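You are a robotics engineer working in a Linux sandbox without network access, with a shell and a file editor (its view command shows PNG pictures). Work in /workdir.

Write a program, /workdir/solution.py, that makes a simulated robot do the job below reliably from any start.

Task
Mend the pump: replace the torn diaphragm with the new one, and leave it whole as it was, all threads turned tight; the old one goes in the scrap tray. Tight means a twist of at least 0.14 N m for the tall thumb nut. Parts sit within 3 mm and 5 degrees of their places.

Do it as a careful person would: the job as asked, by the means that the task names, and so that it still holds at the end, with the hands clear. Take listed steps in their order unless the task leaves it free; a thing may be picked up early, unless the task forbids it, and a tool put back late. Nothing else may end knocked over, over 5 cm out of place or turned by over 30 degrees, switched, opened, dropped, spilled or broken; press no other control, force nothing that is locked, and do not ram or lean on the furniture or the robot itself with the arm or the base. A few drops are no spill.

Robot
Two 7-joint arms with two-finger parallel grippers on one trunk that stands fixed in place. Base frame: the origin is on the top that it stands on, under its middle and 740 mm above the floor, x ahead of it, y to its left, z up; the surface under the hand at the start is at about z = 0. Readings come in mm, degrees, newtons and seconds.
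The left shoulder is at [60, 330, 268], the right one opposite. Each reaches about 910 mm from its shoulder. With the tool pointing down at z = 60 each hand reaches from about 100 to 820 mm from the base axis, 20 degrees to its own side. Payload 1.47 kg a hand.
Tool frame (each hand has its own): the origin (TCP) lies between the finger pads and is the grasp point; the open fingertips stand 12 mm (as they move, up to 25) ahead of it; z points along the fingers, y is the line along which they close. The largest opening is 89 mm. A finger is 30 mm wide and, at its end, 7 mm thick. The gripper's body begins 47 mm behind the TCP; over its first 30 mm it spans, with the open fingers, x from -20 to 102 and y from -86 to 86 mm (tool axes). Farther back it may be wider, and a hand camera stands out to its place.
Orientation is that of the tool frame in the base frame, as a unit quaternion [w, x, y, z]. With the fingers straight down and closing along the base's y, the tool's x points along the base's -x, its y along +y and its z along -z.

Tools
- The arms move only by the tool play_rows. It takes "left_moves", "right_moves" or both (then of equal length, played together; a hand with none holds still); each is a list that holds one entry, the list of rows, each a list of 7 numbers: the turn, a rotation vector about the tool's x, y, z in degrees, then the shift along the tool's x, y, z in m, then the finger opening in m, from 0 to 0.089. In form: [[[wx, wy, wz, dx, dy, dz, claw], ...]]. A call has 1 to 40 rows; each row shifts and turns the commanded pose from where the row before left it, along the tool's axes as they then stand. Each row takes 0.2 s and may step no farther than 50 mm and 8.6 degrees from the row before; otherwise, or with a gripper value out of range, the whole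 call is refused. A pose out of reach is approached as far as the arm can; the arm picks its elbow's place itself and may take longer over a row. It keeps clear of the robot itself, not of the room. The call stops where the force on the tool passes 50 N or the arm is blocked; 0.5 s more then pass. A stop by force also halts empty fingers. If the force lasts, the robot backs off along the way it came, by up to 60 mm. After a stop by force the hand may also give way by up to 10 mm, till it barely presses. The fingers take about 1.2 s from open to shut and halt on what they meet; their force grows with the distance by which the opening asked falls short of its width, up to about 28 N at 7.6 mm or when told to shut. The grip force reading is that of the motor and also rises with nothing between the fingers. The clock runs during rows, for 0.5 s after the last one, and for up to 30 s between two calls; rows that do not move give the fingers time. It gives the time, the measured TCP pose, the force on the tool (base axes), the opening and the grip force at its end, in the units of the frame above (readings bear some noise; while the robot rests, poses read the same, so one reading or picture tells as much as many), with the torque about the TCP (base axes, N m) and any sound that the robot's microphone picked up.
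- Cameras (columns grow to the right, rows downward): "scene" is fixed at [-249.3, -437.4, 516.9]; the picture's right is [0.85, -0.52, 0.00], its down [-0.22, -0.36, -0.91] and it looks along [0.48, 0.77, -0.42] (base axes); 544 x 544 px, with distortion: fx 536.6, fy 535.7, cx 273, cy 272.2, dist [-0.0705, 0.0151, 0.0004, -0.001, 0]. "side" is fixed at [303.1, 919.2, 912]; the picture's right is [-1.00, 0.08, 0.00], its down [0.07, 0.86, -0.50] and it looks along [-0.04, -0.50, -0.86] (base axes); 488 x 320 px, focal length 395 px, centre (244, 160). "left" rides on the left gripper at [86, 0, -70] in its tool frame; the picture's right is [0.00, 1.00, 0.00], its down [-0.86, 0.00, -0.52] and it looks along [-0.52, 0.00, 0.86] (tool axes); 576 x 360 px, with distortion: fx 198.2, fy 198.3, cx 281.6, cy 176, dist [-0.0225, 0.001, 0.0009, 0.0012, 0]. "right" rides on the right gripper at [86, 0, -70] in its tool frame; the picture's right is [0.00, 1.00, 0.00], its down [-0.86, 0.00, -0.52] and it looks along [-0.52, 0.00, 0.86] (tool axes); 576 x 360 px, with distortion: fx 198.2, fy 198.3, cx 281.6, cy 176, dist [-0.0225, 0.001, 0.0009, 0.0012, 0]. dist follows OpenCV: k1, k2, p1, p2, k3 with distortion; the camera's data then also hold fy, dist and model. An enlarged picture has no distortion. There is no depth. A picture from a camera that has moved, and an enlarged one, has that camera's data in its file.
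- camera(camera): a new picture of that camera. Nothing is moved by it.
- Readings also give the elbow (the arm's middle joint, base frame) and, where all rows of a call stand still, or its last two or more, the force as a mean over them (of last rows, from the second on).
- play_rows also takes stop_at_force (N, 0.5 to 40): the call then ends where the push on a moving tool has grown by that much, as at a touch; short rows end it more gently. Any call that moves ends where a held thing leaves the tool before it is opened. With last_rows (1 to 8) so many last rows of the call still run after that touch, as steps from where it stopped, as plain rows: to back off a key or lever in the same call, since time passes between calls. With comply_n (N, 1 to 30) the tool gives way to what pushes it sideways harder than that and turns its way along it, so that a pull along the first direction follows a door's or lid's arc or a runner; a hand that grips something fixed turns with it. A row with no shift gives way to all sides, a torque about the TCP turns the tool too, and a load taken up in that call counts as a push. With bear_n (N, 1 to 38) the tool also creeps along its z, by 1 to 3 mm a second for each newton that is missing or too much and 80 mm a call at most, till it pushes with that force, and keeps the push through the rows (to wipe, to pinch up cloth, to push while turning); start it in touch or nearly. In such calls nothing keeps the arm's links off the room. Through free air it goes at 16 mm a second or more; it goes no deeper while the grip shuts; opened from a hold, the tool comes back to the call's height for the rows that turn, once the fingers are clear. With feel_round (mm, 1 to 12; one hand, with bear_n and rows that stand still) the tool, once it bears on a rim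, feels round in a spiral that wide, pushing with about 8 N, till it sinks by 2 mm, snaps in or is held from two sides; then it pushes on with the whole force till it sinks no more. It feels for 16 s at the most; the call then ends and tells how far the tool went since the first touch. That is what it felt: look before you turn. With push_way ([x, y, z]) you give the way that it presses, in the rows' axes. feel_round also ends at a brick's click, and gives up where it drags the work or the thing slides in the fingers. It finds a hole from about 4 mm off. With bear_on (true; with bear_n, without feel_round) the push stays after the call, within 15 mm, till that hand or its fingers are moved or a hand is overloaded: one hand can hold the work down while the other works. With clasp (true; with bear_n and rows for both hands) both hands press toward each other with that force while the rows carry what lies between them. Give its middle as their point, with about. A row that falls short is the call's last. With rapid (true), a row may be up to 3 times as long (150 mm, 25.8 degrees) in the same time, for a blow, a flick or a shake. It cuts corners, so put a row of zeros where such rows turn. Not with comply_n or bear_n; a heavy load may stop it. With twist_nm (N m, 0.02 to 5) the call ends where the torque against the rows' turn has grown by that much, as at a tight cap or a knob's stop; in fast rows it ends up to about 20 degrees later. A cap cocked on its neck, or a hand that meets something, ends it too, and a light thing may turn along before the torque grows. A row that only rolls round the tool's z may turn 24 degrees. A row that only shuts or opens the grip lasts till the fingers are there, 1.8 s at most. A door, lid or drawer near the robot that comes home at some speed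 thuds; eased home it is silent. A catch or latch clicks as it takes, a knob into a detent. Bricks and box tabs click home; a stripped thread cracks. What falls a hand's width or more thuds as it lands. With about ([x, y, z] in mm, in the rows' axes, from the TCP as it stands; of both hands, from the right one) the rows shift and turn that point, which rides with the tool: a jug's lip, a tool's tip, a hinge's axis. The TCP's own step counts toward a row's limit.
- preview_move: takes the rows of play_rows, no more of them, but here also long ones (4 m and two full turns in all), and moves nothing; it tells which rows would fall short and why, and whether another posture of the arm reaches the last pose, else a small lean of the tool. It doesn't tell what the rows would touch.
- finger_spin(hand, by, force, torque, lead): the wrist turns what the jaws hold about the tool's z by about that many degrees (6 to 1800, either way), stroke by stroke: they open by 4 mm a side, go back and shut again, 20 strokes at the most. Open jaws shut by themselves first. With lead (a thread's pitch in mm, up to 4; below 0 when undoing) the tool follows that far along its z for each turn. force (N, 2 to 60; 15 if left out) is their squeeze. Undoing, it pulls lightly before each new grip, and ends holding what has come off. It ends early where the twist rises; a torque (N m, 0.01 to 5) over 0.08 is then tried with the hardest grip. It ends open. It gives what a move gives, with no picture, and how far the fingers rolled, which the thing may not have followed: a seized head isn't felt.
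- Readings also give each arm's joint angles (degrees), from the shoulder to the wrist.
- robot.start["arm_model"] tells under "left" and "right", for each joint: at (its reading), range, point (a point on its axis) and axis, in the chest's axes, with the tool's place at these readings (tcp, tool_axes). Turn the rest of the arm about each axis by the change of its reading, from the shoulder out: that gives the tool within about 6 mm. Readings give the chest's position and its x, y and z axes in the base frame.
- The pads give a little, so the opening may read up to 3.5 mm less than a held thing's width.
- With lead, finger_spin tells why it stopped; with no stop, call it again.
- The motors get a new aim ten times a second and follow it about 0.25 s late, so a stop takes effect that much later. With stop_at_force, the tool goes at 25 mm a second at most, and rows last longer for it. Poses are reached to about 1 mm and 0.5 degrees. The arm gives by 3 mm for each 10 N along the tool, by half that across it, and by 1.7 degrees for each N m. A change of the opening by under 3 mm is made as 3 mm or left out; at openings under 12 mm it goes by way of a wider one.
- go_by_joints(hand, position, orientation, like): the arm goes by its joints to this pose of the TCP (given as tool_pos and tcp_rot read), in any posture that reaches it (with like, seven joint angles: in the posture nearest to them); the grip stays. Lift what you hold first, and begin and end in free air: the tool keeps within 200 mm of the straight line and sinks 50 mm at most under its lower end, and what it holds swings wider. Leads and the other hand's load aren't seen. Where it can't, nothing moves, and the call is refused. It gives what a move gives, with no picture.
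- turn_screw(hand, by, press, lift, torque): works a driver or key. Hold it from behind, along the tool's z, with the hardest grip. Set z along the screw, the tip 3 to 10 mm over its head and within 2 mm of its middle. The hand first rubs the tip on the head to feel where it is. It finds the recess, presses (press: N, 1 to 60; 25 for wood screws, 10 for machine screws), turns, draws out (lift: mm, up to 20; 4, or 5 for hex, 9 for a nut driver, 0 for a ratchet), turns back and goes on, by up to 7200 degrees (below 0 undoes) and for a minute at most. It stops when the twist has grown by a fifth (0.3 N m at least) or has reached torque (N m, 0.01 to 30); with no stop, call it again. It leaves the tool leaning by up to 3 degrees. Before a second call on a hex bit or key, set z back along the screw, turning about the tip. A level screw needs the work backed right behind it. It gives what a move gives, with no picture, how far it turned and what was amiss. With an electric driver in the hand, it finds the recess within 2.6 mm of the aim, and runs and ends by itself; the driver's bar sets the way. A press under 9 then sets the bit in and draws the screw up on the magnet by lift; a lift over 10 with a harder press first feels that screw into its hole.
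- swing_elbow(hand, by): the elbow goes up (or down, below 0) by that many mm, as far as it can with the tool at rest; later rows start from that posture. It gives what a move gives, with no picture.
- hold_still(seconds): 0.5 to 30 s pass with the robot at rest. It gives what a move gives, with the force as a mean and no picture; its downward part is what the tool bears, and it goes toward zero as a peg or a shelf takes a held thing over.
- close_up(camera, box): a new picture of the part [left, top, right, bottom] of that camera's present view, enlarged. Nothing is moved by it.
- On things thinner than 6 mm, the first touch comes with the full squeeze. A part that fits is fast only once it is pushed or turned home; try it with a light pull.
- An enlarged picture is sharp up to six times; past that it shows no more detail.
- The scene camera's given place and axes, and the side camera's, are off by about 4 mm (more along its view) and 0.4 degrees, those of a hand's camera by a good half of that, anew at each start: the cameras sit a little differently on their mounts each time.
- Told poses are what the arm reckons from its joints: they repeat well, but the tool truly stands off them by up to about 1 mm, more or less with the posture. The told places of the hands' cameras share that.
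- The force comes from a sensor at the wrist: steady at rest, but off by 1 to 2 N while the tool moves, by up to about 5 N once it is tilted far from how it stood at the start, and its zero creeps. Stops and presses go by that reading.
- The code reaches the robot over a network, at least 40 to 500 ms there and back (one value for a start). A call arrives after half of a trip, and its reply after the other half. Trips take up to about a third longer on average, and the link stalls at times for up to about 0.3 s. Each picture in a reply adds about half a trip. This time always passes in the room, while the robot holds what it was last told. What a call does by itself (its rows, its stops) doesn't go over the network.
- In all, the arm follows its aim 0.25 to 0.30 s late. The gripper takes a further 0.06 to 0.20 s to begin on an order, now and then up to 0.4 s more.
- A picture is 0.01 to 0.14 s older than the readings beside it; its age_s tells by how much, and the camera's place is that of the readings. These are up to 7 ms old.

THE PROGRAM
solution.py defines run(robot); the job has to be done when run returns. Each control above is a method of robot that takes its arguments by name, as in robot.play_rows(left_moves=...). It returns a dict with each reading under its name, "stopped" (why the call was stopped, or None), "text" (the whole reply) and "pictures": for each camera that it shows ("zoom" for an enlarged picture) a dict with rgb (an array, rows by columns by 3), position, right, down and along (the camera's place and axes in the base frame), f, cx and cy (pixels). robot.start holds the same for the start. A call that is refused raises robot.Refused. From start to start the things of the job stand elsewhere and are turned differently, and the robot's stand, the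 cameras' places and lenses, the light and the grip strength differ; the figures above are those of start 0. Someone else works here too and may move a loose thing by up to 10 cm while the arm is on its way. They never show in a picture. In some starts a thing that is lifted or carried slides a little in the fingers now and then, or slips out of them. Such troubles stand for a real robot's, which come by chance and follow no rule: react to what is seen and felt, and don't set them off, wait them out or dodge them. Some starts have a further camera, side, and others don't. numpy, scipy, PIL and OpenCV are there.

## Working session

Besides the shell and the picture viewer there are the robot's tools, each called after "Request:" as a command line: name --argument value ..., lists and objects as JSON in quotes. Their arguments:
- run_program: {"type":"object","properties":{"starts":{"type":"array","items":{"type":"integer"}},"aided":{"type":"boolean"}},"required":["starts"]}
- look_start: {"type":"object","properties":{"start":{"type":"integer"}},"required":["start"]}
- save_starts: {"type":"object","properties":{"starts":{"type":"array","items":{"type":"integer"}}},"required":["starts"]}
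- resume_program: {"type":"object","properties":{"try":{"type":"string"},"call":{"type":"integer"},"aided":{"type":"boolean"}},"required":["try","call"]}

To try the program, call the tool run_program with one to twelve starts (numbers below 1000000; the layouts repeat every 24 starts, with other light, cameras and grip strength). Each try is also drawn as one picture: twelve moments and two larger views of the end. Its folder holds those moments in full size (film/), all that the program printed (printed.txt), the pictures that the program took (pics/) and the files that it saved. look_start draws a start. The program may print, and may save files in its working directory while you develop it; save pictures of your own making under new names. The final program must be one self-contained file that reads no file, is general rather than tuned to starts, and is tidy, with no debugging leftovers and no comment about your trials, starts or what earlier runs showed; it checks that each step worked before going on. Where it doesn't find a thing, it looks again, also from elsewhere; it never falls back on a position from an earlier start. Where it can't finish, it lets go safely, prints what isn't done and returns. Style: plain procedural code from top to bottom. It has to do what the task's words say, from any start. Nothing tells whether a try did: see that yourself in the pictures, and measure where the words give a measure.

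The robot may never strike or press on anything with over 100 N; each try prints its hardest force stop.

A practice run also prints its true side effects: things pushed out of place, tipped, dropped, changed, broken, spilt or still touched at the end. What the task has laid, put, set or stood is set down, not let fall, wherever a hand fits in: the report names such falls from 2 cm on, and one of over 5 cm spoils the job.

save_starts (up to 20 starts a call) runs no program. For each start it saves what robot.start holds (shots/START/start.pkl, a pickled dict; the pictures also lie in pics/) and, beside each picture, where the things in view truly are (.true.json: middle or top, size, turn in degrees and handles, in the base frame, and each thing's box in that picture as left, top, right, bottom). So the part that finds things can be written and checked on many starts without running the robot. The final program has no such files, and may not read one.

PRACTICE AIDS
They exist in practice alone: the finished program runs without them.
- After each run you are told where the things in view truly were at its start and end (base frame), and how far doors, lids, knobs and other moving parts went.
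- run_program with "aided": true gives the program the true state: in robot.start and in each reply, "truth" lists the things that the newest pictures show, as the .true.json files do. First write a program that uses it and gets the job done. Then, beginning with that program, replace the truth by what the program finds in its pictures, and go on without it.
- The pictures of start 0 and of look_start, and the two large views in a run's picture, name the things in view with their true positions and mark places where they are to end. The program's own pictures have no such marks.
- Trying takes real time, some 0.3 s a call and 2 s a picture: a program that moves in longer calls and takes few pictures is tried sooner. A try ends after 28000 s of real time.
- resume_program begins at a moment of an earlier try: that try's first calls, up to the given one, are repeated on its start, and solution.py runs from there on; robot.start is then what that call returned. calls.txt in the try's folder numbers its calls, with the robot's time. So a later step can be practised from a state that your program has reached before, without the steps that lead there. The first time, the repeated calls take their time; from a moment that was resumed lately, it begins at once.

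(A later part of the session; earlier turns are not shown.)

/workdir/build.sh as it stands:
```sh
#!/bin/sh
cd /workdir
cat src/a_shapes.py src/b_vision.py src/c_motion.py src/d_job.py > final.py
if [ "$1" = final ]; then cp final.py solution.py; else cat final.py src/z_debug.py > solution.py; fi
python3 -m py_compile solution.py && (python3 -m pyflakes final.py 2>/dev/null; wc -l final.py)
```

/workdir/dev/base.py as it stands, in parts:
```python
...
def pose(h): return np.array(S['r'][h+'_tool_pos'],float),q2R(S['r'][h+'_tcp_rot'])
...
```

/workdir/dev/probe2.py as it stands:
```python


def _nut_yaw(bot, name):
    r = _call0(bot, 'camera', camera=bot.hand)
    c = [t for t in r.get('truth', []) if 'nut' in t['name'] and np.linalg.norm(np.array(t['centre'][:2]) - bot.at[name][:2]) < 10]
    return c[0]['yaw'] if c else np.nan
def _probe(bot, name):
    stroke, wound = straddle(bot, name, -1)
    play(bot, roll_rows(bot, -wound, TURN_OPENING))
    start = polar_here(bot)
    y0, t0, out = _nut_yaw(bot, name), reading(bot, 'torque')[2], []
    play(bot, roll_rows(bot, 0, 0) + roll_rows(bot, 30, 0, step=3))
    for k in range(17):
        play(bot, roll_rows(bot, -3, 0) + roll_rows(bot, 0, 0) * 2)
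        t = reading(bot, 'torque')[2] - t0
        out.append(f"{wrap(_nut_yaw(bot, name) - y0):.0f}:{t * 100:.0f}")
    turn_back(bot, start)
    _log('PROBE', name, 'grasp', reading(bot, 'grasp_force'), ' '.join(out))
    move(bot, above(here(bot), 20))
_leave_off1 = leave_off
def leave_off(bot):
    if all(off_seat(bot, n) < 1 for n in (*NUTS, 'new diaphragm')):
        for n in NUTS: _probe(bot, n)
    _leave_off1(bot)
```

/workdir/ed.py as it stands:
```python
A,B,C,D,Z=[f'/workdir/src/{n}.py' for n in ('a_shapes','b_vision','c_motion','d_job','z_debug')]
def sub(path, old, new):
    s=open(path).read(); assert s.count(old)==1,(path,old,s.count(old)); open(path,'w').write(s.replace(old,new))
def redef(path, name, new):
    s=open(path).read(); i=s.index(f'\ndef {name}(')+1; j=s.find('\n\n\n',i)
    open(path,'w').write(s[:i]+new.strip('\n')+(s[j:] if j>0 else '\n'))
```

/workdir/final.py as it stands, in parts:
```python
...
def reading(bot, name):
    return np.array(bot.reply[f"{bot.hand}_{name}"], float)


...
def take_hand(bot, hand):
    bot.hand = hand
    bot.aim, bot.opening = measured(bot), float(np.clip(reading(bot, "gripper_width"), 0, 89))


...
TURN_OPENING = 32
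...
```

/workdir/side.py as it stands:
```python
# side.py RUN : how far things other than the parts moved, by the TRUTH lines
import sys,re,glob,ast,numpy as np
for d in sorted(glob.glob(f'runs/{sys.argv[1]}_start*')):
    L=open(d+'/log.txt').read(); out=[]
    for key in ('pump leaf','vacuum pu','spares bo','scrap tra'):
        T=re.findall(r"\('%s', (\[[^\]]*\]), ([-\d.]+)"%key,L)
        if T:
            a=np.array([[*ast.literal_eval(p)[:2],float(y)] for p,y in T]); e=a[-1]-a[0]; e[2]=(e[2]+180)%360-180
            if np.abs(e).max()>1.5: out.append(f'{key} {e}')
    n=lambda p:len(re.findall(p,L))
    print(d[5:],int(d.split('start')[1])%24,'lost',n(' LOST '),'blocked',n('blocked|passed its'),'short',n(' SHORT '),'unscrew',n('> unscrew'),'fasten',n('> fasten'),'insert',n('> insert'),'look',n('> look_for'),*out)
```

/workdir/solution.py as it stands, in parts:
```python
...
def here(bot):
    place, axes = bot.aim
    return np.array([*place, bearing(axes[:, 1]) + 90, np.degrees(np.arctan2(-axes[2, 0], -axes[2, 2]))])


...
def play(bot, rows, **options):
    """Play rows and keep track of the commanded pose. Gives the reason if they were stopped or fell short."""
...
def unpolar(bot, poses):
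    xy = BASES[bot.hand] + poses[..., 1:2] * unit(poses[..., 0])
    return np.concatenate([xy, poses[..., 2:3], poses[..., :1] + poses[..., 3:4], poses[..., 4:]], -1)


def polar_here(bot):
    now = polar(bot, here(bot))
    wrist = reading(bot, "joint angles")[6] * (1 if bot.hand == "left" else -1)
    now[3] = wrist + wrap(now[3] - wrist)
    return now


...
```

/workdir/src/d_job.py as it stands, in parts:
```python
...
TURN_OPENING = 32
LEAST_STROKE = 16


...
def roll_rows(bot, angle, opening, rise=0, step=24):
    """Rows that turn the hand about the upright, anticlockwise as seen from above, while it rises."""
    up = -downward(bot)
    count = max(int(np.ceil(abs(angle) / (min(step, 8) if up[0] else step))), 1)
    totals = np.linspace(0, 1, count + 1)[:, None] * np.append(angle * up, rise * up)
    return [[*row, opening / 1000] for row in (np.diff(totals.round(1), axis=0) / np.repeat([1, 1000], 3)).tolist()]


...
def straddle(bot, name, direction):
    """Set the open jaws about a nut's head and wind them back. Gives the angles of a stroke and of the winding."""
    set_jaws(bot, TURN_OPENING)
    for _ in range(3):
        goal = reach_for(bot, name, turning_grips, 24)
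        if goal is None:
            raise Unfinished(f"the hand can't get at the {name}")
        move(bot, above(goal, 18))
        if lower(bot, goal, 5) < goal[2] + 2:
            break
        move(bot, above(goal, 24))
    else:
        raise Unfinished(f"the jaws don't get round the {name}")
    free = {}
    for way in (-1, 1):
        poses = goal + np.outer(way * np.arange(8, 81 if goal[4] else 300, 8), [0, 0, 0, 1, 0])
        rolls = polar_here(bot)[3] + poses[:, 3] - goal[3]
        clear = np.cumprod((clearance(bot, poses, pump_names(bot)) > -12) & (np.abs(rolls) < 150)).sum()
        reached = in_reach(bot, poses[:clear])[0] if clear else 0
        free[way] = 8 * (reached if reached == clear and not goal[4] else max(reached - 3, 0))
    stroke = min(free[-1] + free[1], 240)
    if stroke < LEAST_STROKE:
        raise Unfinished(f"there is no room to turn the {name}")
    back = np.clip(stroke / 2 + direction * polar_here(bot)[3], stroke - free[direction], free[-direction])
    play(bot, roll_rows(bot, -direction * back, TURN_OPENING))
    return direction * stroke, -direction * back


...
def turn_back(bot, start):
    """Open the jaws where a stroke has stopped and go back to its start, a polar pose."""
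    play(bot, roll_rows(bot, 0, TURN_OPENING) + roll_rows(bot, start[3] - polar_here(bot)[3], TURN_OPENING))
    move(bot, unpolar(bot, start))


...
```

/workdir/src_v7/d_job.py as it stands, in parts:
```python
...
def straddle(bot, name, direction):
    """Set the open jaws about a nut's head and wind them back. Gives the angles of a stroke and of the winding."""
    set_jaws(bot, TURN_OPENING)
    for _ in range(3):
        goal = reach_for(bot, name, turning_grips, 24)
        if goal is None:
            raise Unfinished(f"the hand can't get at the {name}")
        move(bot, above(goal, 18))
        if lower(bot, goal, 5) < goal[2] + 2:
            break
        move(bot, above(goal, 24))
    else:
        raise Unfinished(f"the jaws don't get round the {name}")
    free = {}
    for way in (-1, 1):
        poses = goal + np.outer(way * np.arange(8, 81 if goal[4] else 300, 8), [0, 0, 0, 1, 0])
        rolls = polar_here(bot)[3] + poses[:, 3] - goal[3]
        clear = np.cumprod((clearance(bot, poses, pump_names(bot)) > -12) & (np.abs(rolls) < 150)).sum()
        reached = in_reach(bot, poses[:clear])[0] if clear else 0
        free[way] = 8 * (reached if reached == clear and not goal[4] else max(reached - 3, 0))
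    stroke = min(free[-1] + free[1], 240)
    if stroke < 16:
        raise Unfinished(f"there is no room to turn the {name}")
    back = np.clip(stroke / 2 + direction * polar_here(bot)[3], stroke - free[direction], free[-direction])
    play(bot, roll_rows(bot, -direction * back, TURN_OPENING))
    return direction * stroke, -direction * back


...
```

```bash
cd /workdir && python3 - <<'E'
exec(open('/workdir/ed.py').read())
redef(D, 'tighten', '''def slow_stroke(bot, start, angle, **options):
    """Make a slow stroke from a polar pose. Gives whether the twist of the nut stopped it."""
    stopped = play(bot, roll_rows(bot, 0, 0) + roll_rows(bot, angle, 0, step=2), **options) or ""
    on_axis = np.linalg.norm(here(bot)[:2] - unpolar(bot, start)[:2]) < 2.5
    turn_back(bot, start)
    return "torque" in stopped and on_axis


def tighten(bot, stroke):
    """Turn a seated nut on till the twist needed is felt, then as far as the jaws hold. Gives whether it was felt."""
    start = polar_here(bot)
    felt = any(slow_stroke(bot, start, max(stroke, -48), twist_nm=twist) for twist in (0.24, 0.2, 0.17, 0.15))
    if felt:
        slow_stroke(bot, start, max(stroke, -24))
    return felt
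''')
sub(D, "LEAST_STROKE = 16\n", "")
sub(D, "if stroke < LEAST_STROKE:", "if stroke < 16:")
E
sed -n '/^def slow_stroke/,/^def fasten/p' src/d_job.py; grep -h "straddle.*-1" runs/035_*/log.txt | awk '{print $7,$8}' | sort | uniq -c | sort -k2 | head -40; ./build.sh && cat dev/probe2.py >> solution.py && python3 -m py_compile solution.py
```

```text
def slow_stroke(bot, start, angle, **options):
    """Make a slow stroke from a polar pose. Gives whether the twist of the nut stopped it."""
    stopped = play(bot, roll_rows(bot, 0, 0) + roll_rows(bot, angle, 0, step=2), **options) or ""
    on_axis = np.linalg.norm(here(bot)[:2] - unpolar(bot, start)[:2]) < 2.5
    turn_back(bot, start)
    return "torque" in stopped and on_axis


def tighten(bot, stroke):
    """Turn a seated nut on till the twist needed is felt, then as far as the jaws hold. Gives whether it was felt."""
    start = polar_here(bot)
    felt = any(slow_stroke(bot, start, max(stroke, -48), twist_nm=twist) for twist in (0.24, 0.2, 0.17, 0.15))
    if felt:
        slow_stroke(bot, start, max(stroke, -24))
    return felt


def fasten(bot, name):
      1 (-104, 48.00)
     11 (-112, 56.00)
      1 (-240, 119.95)
      2 (-240, 119.96)
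      4 (-240, 119.97)
      3 (-240, 119.98)
      2 (-240, 119.99)
      3 (-240, 120.00)
      2 (-240, 120.01)
      2 (-240, 120.02)
      4 (-240, 120.03)
      1 (-240, 120.05)
      1 (240, -119.94)
      1 (240, -119.95)
      1 (240, -119.98)
      1 (240, -119.99)
      3 (240, -120.00)
      3 (240, -120.03)
      3 (240, -120.05)
1564 final.py
```

Request:
run_program --starts '[3171,3190,3168,3169,3182,3189]' --aided true

```text
start 3171: the program ran to its end; ended at 1392 s after 660 calls; force stops 0; side effects: none; picture: runs/036_start3171/film.png
truly, at the start (base frame, mm): vacuum pump middle [196.0, 204.0, 78.0], turned -177.0 degrees; new diaphragm middle [-137.0, 106.0, 25.0], turned -118.0 degrees; valve plate middle [136.0, 201.0, 119.0], turned -177.0 degrees; pump head middle [129.0, 201.0, 139.0], turned -177.0 degrees; tall thumb nut middle [138.0, 162.0, 154.0], turned -177.0 degrees; tall thumb nut middle [171.0, 219.0, 154.0], turned -177.0 degrees; tall thumb nut middle [100.0, 216.0, 154.0], turned -177.0 degrees; scrap top [429.0, 645.0, 4.0], turned -122.0 degrees; pump leaflet middle [428.0, 41.0, 133.0], turned -139.0 degrees
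truly, at the end (base frame, mm): vacuum pump middle [196.0, 203.0, 78.0], turned -177.0 degrees; new diaphragm middle [136.0, 200.0, 107.0], turned -36.0 degrees; valve plate middle [136.0, 200.0, 119.0], turned -177.0 degrees; pump head middle [128.0, 199.0, 139.0], turned -177.0 degrees; tall thumb nut middle [138.0, 162.0, 154.0], turned -46.0 degrees; tall thumb nut middle [171.0, 219.0, 154.0], turned -153.0 degrees; tall thumb nut middle [100.0, 215.0, 154.0], turned 79.0 degrees; torn diaphragm middle [431.0, 645.0, 11.0], turned -74.0 degrees; scrap top [429.0, 645.0, 4.0], turned -122.0 degrees; spares board middle [-137.0, 105.0, 9.0], turned -118.0 degrees; pump leaflet middle [428.0, 41.0, 133.0], turned -139.0 degrees
The pump is mended and the torn diaphragm lies in the scrap tray.

start 3190: the program ran to its end; ended at 1574 s after 662 calls; force stops 0; side effects: none; picture: runs/036_start3190/film.png
truly, at the start (base frame, mm): vacuum pump middle [199.0, 248.0, 78.0], turned -137.0 degrees; new diaphragm middle [-135.0, 115.0, 25.0], turned -139.0 degrees; valve plate middle [155.0, 207.0, 119.0], turned -137.0 degrees; pump head middle [149.0, 202.0, 139.0], turned -137.0 degrees; tall thumb nut middle [181.0, 179.0, 154.0], turned -137.0 degrees; tall thumb nut middle [169.0, 243.0, 154.0], turned -137.0 degrees; tall thumb nut middle [118.0, 195.0, 154.0], turned -137.0 degrees; scrap top [368.0, 618.0, 4.0], turned -114.0 degrees; pump leaflet middle [429.0, 81.0, 133.0], turned -128.0 degrees
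truly, at the end (base frame, mm): vacuum pump middle [198.0, 248.0, 78.0], turned -137.0 degrees; new diaphragm middle [153.0, 207.0, 107.0], turned -59.0 degrees; valve plate middle [154.0, 207.0, 119.0], turned -138.0 degrees; pump head middle [148.0, 202.0, 139.0], turned -138.0 degrees; tall thumb nut middle [180.0, 178.0, 154.0], turned -87.0 degrees; tall thumb nut middle [169.0, 243.0, 154.0], turned 117.0 degrees; tall thumb nut middle [117.0, 195.0, 154.0], turned -172.0 degrees; torn diaphragm middle [370.0, 619.0, 11.0], turned -52.0 degrees; scrap top [368.0, 618.0, 4.0], turned -114.0 degrees; pump leaflet middle [429.0, 81.0, 133.0], turned -128.0 degrees; spares board middle [-135.0, 115.0, 9.0], turned -139.0 degrees
The pump is mended and the torn diaphragm lies in the scrap tray.

start 3168: the program ran to its end; ended at 1052 s after 618 calls; force stops 0; side effects: none; picture: runs/036_start3168/film.png
truly, at the start (base frame, mm): vacuum pump middle [319.0, 369.0, 78.0], turned 169.0 degrees; new diaphragm middle [-137.0, 89.0, 25.0], turned -129.0 degrees; valve plate middle [260.0, 380.0, 119.0], turned 169.0 degrees; pump head middle [253.0, 382.0, 139.0], turned 169.0 degrees; tall thumb nut middle [253.0, 342.0, 154.0], turned 169.0 degrees; tall thumb nut middle [298.0, 390.0, 154.0], turned 169.0 degrees; tall thumb nut middle [229.0, 403.0, 154.0], turned 169.0 degrees; scrap top [383.0, 601.0, 4.0], turned -113.0 degrees; pump leaflet middle [504.0, 170.0, 133.0], turned -138.0 degrees
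truly, at the end (base frame, mm): vacuum pump middle [319.0, 369.0, 78.0], turned 169.0 degrees; new diaphragm middle [260.0, 380.0, 107.0], turned 14.0 degrees; valve plate middle [260.0, 380.0, 119.0], turned 169.0 degrees; pump head middle [253.0, 381.0, 139.0], turned 170.0 degrees; tall thumb nut middle [253.0, 342.0, 154.0], turned 22.0 degrees; tall thumb nut middle [298.0, 390.0, 154.0], turned -20.0 degrees; tall thumb nut middle [228.0, 403.0, 154.0], turned -39.0 degrees; torn diaphragm middle [385.0, 604.0, 11.0], turned -172.0 degrees; scrap top [384.0, 601.0, 4.0], turned -113.0 degrees; pump leaflet middle [504.0, 170.0, 133.0], turned -138.0 degrees; scrap tray middle [384.0, 601.0, 13.0], turned -113.0 degrees
The pump is mended and the torn diaphragm lies in the scrap tray.

start 3169: the program ran to its end; ended at 1069 s after 631 calls; force stops 0; side effects: none; picture: runs/036_start3169/film.png
truly, at the start (base frame, mm): vacuum pump middle [178.0, 119.0, 78.0], turned -52.0 degrees; new diaphragm middle [85.0, -114.0, 25.0], turned -99.0 degrees; valve plate middle [215.0, 72.0, 119.0], turned -52.0 degrees; pump head middle [219.0, 66.0, 139.0], turned -52.0 degrees; tall thumb nut middle [246.0, 96.0, 154.0], turned -52.0 degrees; tall thumb nut middle [180.0, 89.0, 154.0], turned -52.0 degrees; tall thumb nut middle [224.0, 34.0, 154.0], turned -52.0 degrees; scrap top [108.0, 563.0, 4.0], turned -115.0 degrees; pump leaflet middle [457.0, 374.0, 133.0], turned -105.0 degrees
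truly, at the end (base frame, mm): vacuum pump middle [178.0, 119.0, 78.0], turned -52.0 degrees; new diaphragm middle [216.0, 72.0, 107.0], turned -72.0 degrees; valve plate middle [215.0, 73.0, 119.0], turned -52.0 degrees; pump head middle [220.0, 66.0, 139.0], turned -53.0 degrees; tall thumb nut middle [246.0, 96.0, 154.0], turned 162.0 degrees; tall thumb nut middle [181.0, 90.0, 154.0], turned 109.0 degrees; tall thumb nut middle [224.0, 34.0, 154.0], turned 122.0 degrees; torn diaphragm middle [109.0, 565.0, 11.0], turned 92.0 degrees; scrap top [108.0, 563.0, 4.0], turned -115.0 degrees; spares board middle [86.0, -114.0, 9.0], turned -99.0 degrees; pump leaflet middle [457.0, 374.0, 133.0], turned -105.0 degrees
The pump is mended and the torn diaphragm lies in the scrap tray.

start 3182: the program ran to its end; ended at 1053 s after 623 calls; force stops 0; side effects: none; picture: runs/036_start3182/film.png
truly, at the start (base frame, mm): vacuum pump middle [163.0, 91.0, 78.0], turned -78.0 degrees; new diaphragm middle [103.0, -108.0, 25.0], turned -84.0 degrees; valve plate middle [175.0, 32.0, 119.0], turned -78.0 degrees; pump head middle [176.0, 25.0, 139.0], turned -78.0 degrees; tall thumb nut middle [213.0, 40.0, 154.0], turned -78.0 degrees; tall thumb nut middle [151.0, 63.0, 154.0], turned -78.0 degrees; tall thumb nut middle [166.0, -6.0, 154.0], turned -78.0 degrees; scrap top [105.0, 642.0, 4.0], turned -82.0 degrees; pump leaflet middle [430.0, 364.0, 133.0], turned -102.0 degrees
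truly, at the end (base frame, mm): vacuum pump middle [163.0, 91.0, 78.0], turned -78.0 degrees; new diaphragm middle [175.0, 31.0, 107.0], turned -60.0 degrees; valve plate middle [176.0, 31.0, 119.0], turned -78.0 degrees; pump head middle [177.0, 25.0, 139.0], turned -78.0 degrees; tall thumb nut middle [213.0, 40.0, 154.0], turned 155.0 degrees; tall thumb nut middle [152.0, 63.0, 154.0], turned 118.0 degrees; tall thumb nut middle [166.0, -6.0, 154.0], turned 85.0 degrees; scrap top [105.0, 642.0, 4.0], turned -82.0 degrees; spares board middle [103.0, -108.0, 9.0], turned -84.0 degrees
The pump is mended and the torn diaphragm lies in the scrap tray.

start 3189: the program ran to its end; ended at 1382 s after 673 calls; force stops 0; side effects: none; picture: runs/036_start3189/film.png
truly, at the start (base frame, mm): vacuum pump middle [199.0, -86.0, 78.0], turned 159.0 degrees; new diaphragm middle [257.0, 187.0, 25.0], turned 113.0 degrees; valve plate middle [143.0, -64.0, 119.0], turned 159.0 degrees; pump head middle [136.0, -61.0, 139.0], turned 159.0 degrees; tall thumb nut middle [129.0, -100.0, 154.0], turned 159.0 degrees; tall thumb nut middle [182.0, -61.0, 154.0], turned 159.0 degrees; tall thumb nut middle [116.0, -35.0, 154.0], turned 159.0 degrees; scrap top [188.0, -613.0, 4.0], turned 113.0 degrees; scrap tray middle [188.0, -613.0, 13.0], turned 113.0 degrees; spares board middle [257.0, 187.0, 9.0], turned 113.0 degrees
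truly, at the end (base frame, mm): vacuum pump middle [199.0, -85.0, 78.0], turned 159.0 degrees; new diaphragm middle [143.0, -62.0, 107.0], turned 161.0 degrees; valve plate middle [143.0, -63.0, 119.0], turned 159.0 degrees; pump head middle [136.0, -60.0, 139.0], turned 159.0 degrees; tall thumb nut middle [129.0, -100.0, 154.0], turned 40.0 degrees; tall thumb nut middle [182.0, -61.0, 154.0], turned -72.0 degrees; tall thumb nut middle [116.0, -35.0, 154.0], turned -18.0 degrees; torn diaphragm middle [190.0, -613.0, 11.0], turned 26.0 degrees; scrap top [188.0, -613.0, 4.0], turned 113.0 degrees; pump leaflet middle [-171.0, -318.0, 133.0], turned 71.0 degrees; spares board middle [257.0, 187.0, 9.0], turned 113.0 degrees
The pump is mended and the torn diaphragm lies in the scrap tray.
```

```bash
cd /workdir && ./build.sh final && for d in runs/036_*; do echo $d; grep -h "PROBE\|LOST\|HEARD" $d/log.txt | cut -c1-220; done; python3 side.py 036 | head -30; grep -n "torn" runs/036_start3182/log.txt | cut -c1-260 | tail -8
```

```text
1564 final.py
runs/036_start3168
 972.2  PROBE first nut grasp 0.1 17:1 14:1 11:7 8:11 5:16 2:0 -1:20 -3:22 -5:16 -7:30 -8:27 -8:17 -8:12 -8:18 -8:2 -9:0 -9:2
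1009.5  PROBE second nut grasp 0.1 13:7 11:13 9:15 7:9 5:15 3:18 1:28 -1:30 -2:15 -2:11 -2:16 -2:19 -2:8 -2:6 -2:-13 -2:15 -2:23
1048.7  PROBE third nut grasp 0.1 12:11 10:12 8:15 6:18 4:11 2:15 0:31 -1:14 -2:13 -2:12 -2:5 -2:12 -2:12 -2:10 -2:12 -2:17 -2:21
runs/036_start3169
 988.9  PROBE first nut grasp 0.1 8:14 7:10 6:13 4:25 2:21 2:15 2:16 2:19 2:16 2:4 2:13 2:2 2:13 2:17 1:19 1:21 0:13
1027.2  PROBE second nut grasp 0.1 16:6 13:10 11:11 8:12 6:15 4:13 2:14 0:22 -2:23 -3:19 -3:20 -3:20 -3:15 -3:10 -3:10 -3:3 -3:7
1065.5  PROBE third nut grasp 0.2 8:17 7:21 5:22 2:15 0:22 -1:26 -1:17 -1:2 -1:12 -1:7 -1:-2 -1:5 -2:10 -2:18 -2:24 -2:20 -2:21
runs/036_start3171
1292.4  PROBE first nut grasp 0.0 17:4 14:-4 11:-5 8:14 6:14 3:18 1:20 -1:18 -3:23 -5:19 -6:29 -6:22 -6:10 -6:19 -6:17 -6:10 -6:8
1339.9  PROBE second nut grasp 0.0 23:-2 20:-1 17:2 14:4 11:8 8:3 5:6 2:11 0:16 -2:17 -4:21 -6:24 -7:27 -7:14 -8:23 -8:14 -8:3
1387.6  PROBE third nut grasp 0.1 9:17 7:9 5:19 3:22 1:24 -1:19 -2:18 -2:18 -2:21 -2:18 -2:13 -2:5 -2:5 -2:0 -2:15 -3:15 -3:18
runs/036_start3182
 970.6  PROBE first nut grasp 0.0 4:15 4:16 2:19 0:31 0:8 0:12 0:6 0:10 0:15 0:12 0:7 0:13 0:17 -1:25 -1:18 -1:21 -1:22
1008.8  PROBE second nut grasp 0.2 27:0 25:2 22:3 19:3 16:6 14:10 12:6 10:4 8:16 6:15 4:19 2:26 0:29 -2:28 -2:25 -2:24 -2:15
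1049.3  PROBE third nut grasp 0.0 3:13 3:7 2:25 1:29 0:20 0:20 0:17 0:13 0:5 0:7 0:3 0:6 0:22 0:23 -1:18 -1:19 -1:16
runs/036_start3189
 602.3      LOST torn diaphragm [ 290.4 -218.6  193.8]
 602.3      HEARD heard: thud stopped in row 4 (right hand
1258.9  PROBE first nut grasp 0.0 13:8 11:8 9:10 7:21 5:18 3:12 1:30 -1:14 -1:26 -1:20 -1:10 -1:6 -1:14 -1:9 -1:-5 -1:13 -2:19
1318.1  PROBE second nut grasp 0.0 24:0 21:2 18:2 15:7 12:5 9:1 7:17 4:3 2:14 1:23 -1:17 -3:26 -4:29 -5:21 -5:22 -5:9 -5:7
1376.9  PROBE third nut grasp 0.1 15:-3 12:4 10:6 8:11 6:21 3:10 2:12 0:30 -2:23 -3:27 -3:20 -3:13 -3:9 -3:12 -3:10 -3:1 -3:13
runs/036_start3190
1468.8  PROBE first nut grasp 0.0 15:8 13:11 11:12 9:16 7:15 5:15 3:20 1:27 0:16 0:25 -1:20 -1:16 -1:7 -1:10 -1:9 -1:8 -1:11
1518.9  PROBE second nut grasp 0.2 27:2 24:0 21:0 19:1 16:3 13:6 11:5 8:12 6:6 4:19 2:16 0:21 -2:13 -4:23 -5:13 -5:17 -6:10
1569.7  PROBE third nut grasp 0.1 23:3 20:2 17:5 14:8 11:9 8:16 6:12 4:21 2:20 0:21 -2:18 -3:28 -4:25 -4:16 -4:15 -4:11 -4:9
036_start3168 0 lost 0 blocked 0 short 0 unscrew 3 fasten 3 insert 6 look 3
036_start3169 1 lost 0 blocked 0 short 0 unscrew 3 fasten 3 insert 6 look 4
036_start3171 3 lost 0 blocked 0 short 0 unscrew 3 fasten 3 insert 6 look 3
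036_start3182 14 lost 0 blocked 0 short 1 unscrew 3 fasten 3 insert 6 look 3
036_start3189 21 lost 1 blocked 0 short 0 unscrew 3 fasten 3 insert 6 look 4
036_start3190 22 lost 0 blocked 0 short 0 unscrew 3 fasten 3 insert 6 look 3
165: 455.2  > scrap torn diaphragm
166: 455.2    > pick_up torn diaphragm
169: 467.5      pic call 244 at [175.7  32.6 201.2] roll -42 elb -4 TRUTH [('torn diap', [175.0, 32.0, 107.0], -78.0, 0)]
175: 491.6    pic call 259 at [103.7 643.4  90.2] roll -45 elb 44 TRUTH [('torn diap', [105.0, 644.0, 61.0], 70.0, 0)]
179: 498.0    pic call 264 at [104.4 643.1  95.6] roll -45 elb 47 TRUTH [('torn diap', [105.0, 644.0, 11.0], 70.0, 0)]
```

View /workdir/runs/036_start3182/film.png

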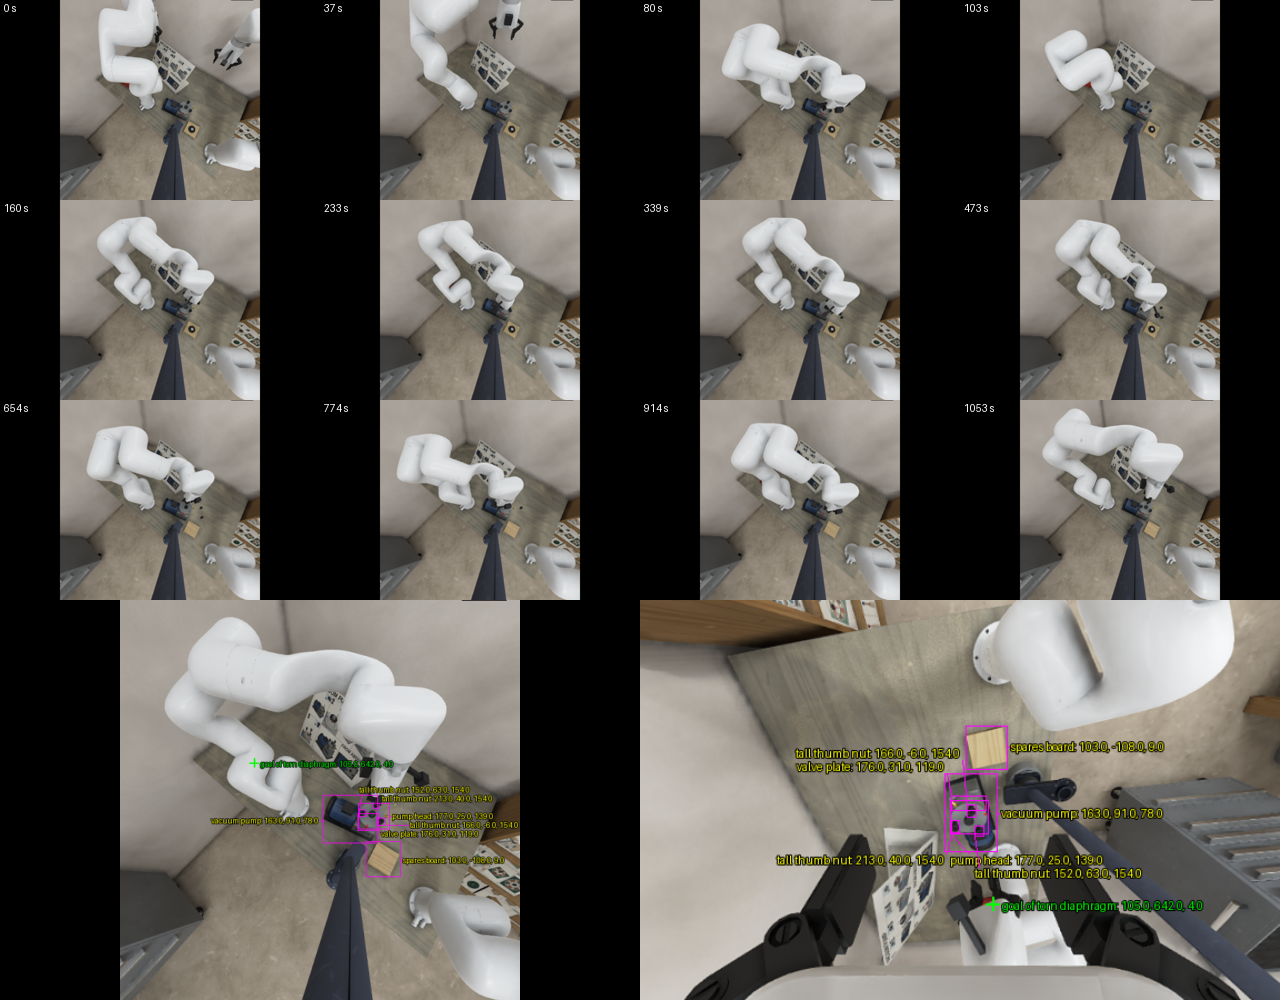

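```bash
cd /workdir && awk '$2>1290 && $2<1316' runs/036_start3171/calls.txt | head -40; awk '$2>930 && $2<950' runs/036_start3168/calls.txt | head -30; grep -n "tighten" -B3 runs/036_start3171/log.txt | cut -c1-200;  grep -n "tighten" -B3 runs/036_start3168/log.txt | cut -c1-200
```

```text
560 1290.7 s play_rows
561 1292.4 s play_rows
562 1293.4 s play_rows
563 1293.7 s preview_move
564 1295.6 s play_rows
565 1295.8 s close_up
566 1297.1 s play_rows
567 1298.8 s play_rows
568 1299.1 s preview_move
569 1299.3 s preview_move
570 1301.2 s play_rows
571 1303.2 s play_rows
572 1303.4 s camera
573 1307.1 s play_rows
574 1308.5 s play_rows
575 1308.7 s camera
576 1310.2 s play_rows
577 1310.4 s camera
578 1311.8 s play_rows
579 1312.1 s camera
580 1313.5 s play_rows
581 1313.8 s camera
582 1315.2 s play_rows
583 1315.5 s camera
469 931.7 s play_rows
470 932.5 s play_rows
471 934.1 s play_rows
472 935.0 s play_rows
473 935.1 s preview_move
474 936.9 s play_rows
475 937.0 s close_up
476 938.0 s play_rows
477 939.6 s play_rows
478 939.7 s preview_move
479 939.8 s preview_move
480 941.6 s play_rows
481 943.4 s play_rows
482 943.5 s camera
483 947.0 s play_rows
484 948.2 s play_rows
485 948.3 s camera
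486 949.5 s play_rows
487 949.6 s camera
272- 819.7      straddle first nut -1 -> (-240, 120.02) 
273- 882.2      STOP row 5 (left hand): the torque grew by the amount asked; the commanded pose is n [138.2 161.6 181.3] F [-1.9  1.1  0. ] T -0.16 w 21.1
274- 890.4        STOP row 13 (left hand): the torque grew by the amount asked; the commanded pose is  [138.  161.3 181. ] F [-1.4  0.2 -0.1] T -0.13 w 21.1
275: 900.0      tighten -240 -> True 
--
307- 935.9      straddle second nut -1 -> (-240, 120.01) 
308- 998.3      STOP row 4 (left hand): the torque grew by the amount asked; the commanded pose is n [170.6 218.8 181.7] F [-1.7 -1.2 -0.1] T -0.1 w 21.1
309-1007.1        STOP row 15 (left hand): the torque grew by the amount asked; the commanded pose is  [170.5 218.6 181.2] F [-2.  -0.2  0.3] T -0.14 w 21.1
310:1016.8      tighten -240 -> True 
--
343-1061.5      straddle third nut -1 -> (-112, 56.00) 
344-1220.6      STOP row 12 (left hand): the torque grew by the amount asked; the commanded pose is  [100.5 213.3 180.8] F [-0.9 -4.5  0.6] T -0.09 w 21.6
345-1232.2        STOP row 18 (left hand): the torque grew by the amount asked; the commanded pose is  [100.1 215.5 181.4] F [-1.1 -1.2  0.5] T -0.18 w 21.1
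346:1242.2      tighten -112 -> True 
270- 628.5      straddle first nut -1 -> (-240, 119.97) 
271- 688.4      STOP row 5 (left hand): the torque grew by the amount asked; the commanded pose is n [252.7 341.7 180.4] F [-0.8 -1.3  0.7] T -0.16 w 21.1
272- 695.9        STOP row 13 (left hand): the torque grew by the amount asked; the commanded pose is  [252.5 343.1 181.3] F [-0.9  0.6  0.5] T -0.06 w 21.1
273: 704.0      tighten -240 -> True 
--
306- 738.9      straddle second nut -1 -> (-240, 120.03) 
307- 801.0      STOP row 5 (left hand): the torque grew by the amount asked; the commanded pose is n [298.1 389.5 181. ] F [ 0.9 -1.8 -0.1] T -0.02 w 21.1
308- 808.5        STOP row 11 (left hand): the torque grew by the amount asked; the commanded pose is  [297.6 390.4 180.4] F [ 0.8  1.  -0.2] T -0.11 w 21.6
309: 817.2      tighten -240 -> True 
--
341- 854.7      straddle third nut -1 -> (-240, 119.96) 
342- 917.6      STOP row 5 (left hand): the torque grew by the amount asked; the commanded pose is n [228.4 403.4 181.5] F [ 0.4 -1.2 -0.3] T -0.22 w 21.1
343- 923.8        STOP row 8 (left hand): the torque grew by the amount asked; the commanded pose is n [227.4 404.3 181.3] F [ 0.1  1.  -0.1] T -0.05 w 21.1
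344: 932.5      tighten -240 -> True 
```

```bash
cd /workdir && cat > dev/phase_test.py <<'E'


def run(robot):
    s = robot.start
    hand = min(('left', 'right'), key=lambda h: s[h + '_tool_pos'][2])
    bot = SimpleNamespace(robot=robot, reply=s, held=None)
    take_hand(bot, hand)
    bot.opening = TURN_OPENING
    p = here(bot)
    def yaw():
        r = robot.camera(camera=hand)
        return [t['yaw'] for t in r['truth'] if 'nut' in t['name'] and np.linalg.norm(np.array(t['centre'][:2]) - p[:2]) < 12][0]
    print('start', yaw(), p.round(1))
    for k in range(10):
        play(bot, roll_rows(bot, 7, TURN_OPENING))
        start = polar_here(bot)
        play(bot, roll_rows(bot, 0, 0))
        a, w = yaw(), reading(bot, 'gripper_width')
        out = []
        for j in range(4):
            play(bot, roll_rows(bot, -6, 0, step=2))
            out.append(f"{yaw():.0f}:{reading(bot, 'torque')[2] * 100:.0f}")
        turn_back(bot, start)
        print(k, 'gripped', a, w, ' '.join(out), 'open', yaw(), 'F', reading(bot, 'ft_force'))
    for torque in (0.2, 0.3):
        r = robot.finger_spin(hand=hand, by=40, force=60, torque=torque, lead=1)
        print('spin', torque, yaw(), r['stopped'])
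E
cat final.py dev/phase_test.py > solution.py
```

```text
(no output)
```

Request:
resume_program --try "036_start3171" --call 571 --aided true

```text
start 3171: the program ran to its end; ended at 1459 s after 145 calls; force stops 0; side effects: none; picture: runs/037_start3171/film.png
truly, at the start (base frame, mm): vacuum pump middle [196.0, 204.0, 78.0], turned -177.0 degrees; new diaphragm middle [-137.0, 106.0, 25.0], turned -118.0 degrees; valve plate middle [136.0, 201.0, 119.0], turned -177.0 degrees; pump head middle [129.0, 201.0, 139.0], turned -177.0 degrees; tall thumb nut middle [138.0, 162.0, 154.0], turned -177.0 degrees; tall thumb nut middle [171.0, 219.0, 154.0], turned -177.0 degrees; tall thumb nut middle [100.0, 216.0, 154.0], turned -177.0 degrees; scrap top [429.0, 645.0, 4.0], turned -122.0 degrees; pump leaflet middle [428.0, 41.0, 133.0], turned -139.0 degrees
truly, at the end (base frame, mm): vacuum pump middle [196.0, 203.0, 78.0], turned -177.0 degrees; new diaphragm middle [136.0, 200.0, 107.0], turned -36.0 degrees; valve plate middle [136.0, 200.0, 119.0], turned -177.0 degrees; pump head middle [128.0, 199.0, 139.0], turned -177.0 degrees; tall thumb nut middle [138.0, 162.0, 154.0], turned -46.0 degrees; tall thumb nut middle [171.0, 219.0, 154.0], turned -158.0 degrees; tall thumb nut middle [100.0, 215.0, 154.0], turned 82.0 degrees; torn diaphragm middle [431.0, 645.0, 11.0], turned -74.0 degrees; scrap top [429.0, 645.0, 4.0], turned -122.0 degrees; pump leaflet middle [428.0, 41.0, 133.0], turned -139.0 degrees; spares board middle [-137.0, 105.0, 9.0], turned -118.0 degrees
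start -145.0 [171.5 218.7 181.8 -45.2   0. ]
0 gripped -145.0 21.6 -146:26 -150:28 -152:26 -152:17 open -152.0 F [-1.1 -1.1 -0.1]
1 gripped -152.0 22.0 -152:13 -152:6 -152:21 -153:26 open -153.0 F [-1.  -1.1 -0.1]
2 gripped -153.0 21.6 -153:25 -153:16 -153:5 -153:19 open -153.0 F [-1.  -1.2 -0.2]
3 gripped -153.0 21.1 -153:28 -154:21 -154:18 -154:14 open -154.0 F [-0.9 -1.3  0.1]
4 gripped -154.0 22.0 -154:9 -154:27 -154:26 -155:21 open -155.0 F [-0.9 -1.2  0. ]
5 gripped -155.0 22.0 -155:13 -155:7 -155:20 -155:22 open -155.0 F [-1.1 -1.4  0. ]
6 gripped -155.0 21.6 -155:18 -155:19 -155:9 -155:16 open -155.0 F [-1.  -1.2  0.2]
7 gripped -155.0 21.1 -156:29 -156:27 -156:18 -156:12 open -156.0 F [-1.2 -1.2  0.1]
8 gripped -156.0 22.0 -156:8 -156:19 -156:26 -157:22 open -157.0 F [-0.9 -1.2  0.3]
9 gripped -157.0 22.0 -157:17 -157:7 -157:22 -157:29 open -157.0 F [-1.1 -1.4  0. ]
spin 0.2 -157.0 the twist at the wrist rose to the torque asked for
spin 0.3 -158.0 None
```

```bash
cd /workdir && python3 - <<'E'
exec(open('/workdir/ed.py').read())
redef(D, 'tighten', '''def tighten(bot, stroke):
    """Turn a seated nut on till the twist needed is felt, then as far as the jaws hold. Gives whether it was felt."""
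    start, angle = polar_here(bot), max(stroke, -48)
    felt = any(slow_stroke(bot, start, angle, twist_nm=twist) for twist in (0.24, 0.2, 0.17, 0.15))
    if felt:
        slow_stroke(bot, start, angle)
    return felt
''')
E
./build.sh && cat dev/probe2.py >> solution.py && python3 -m py_compile solution.py
```

```text
1564 final.py
```

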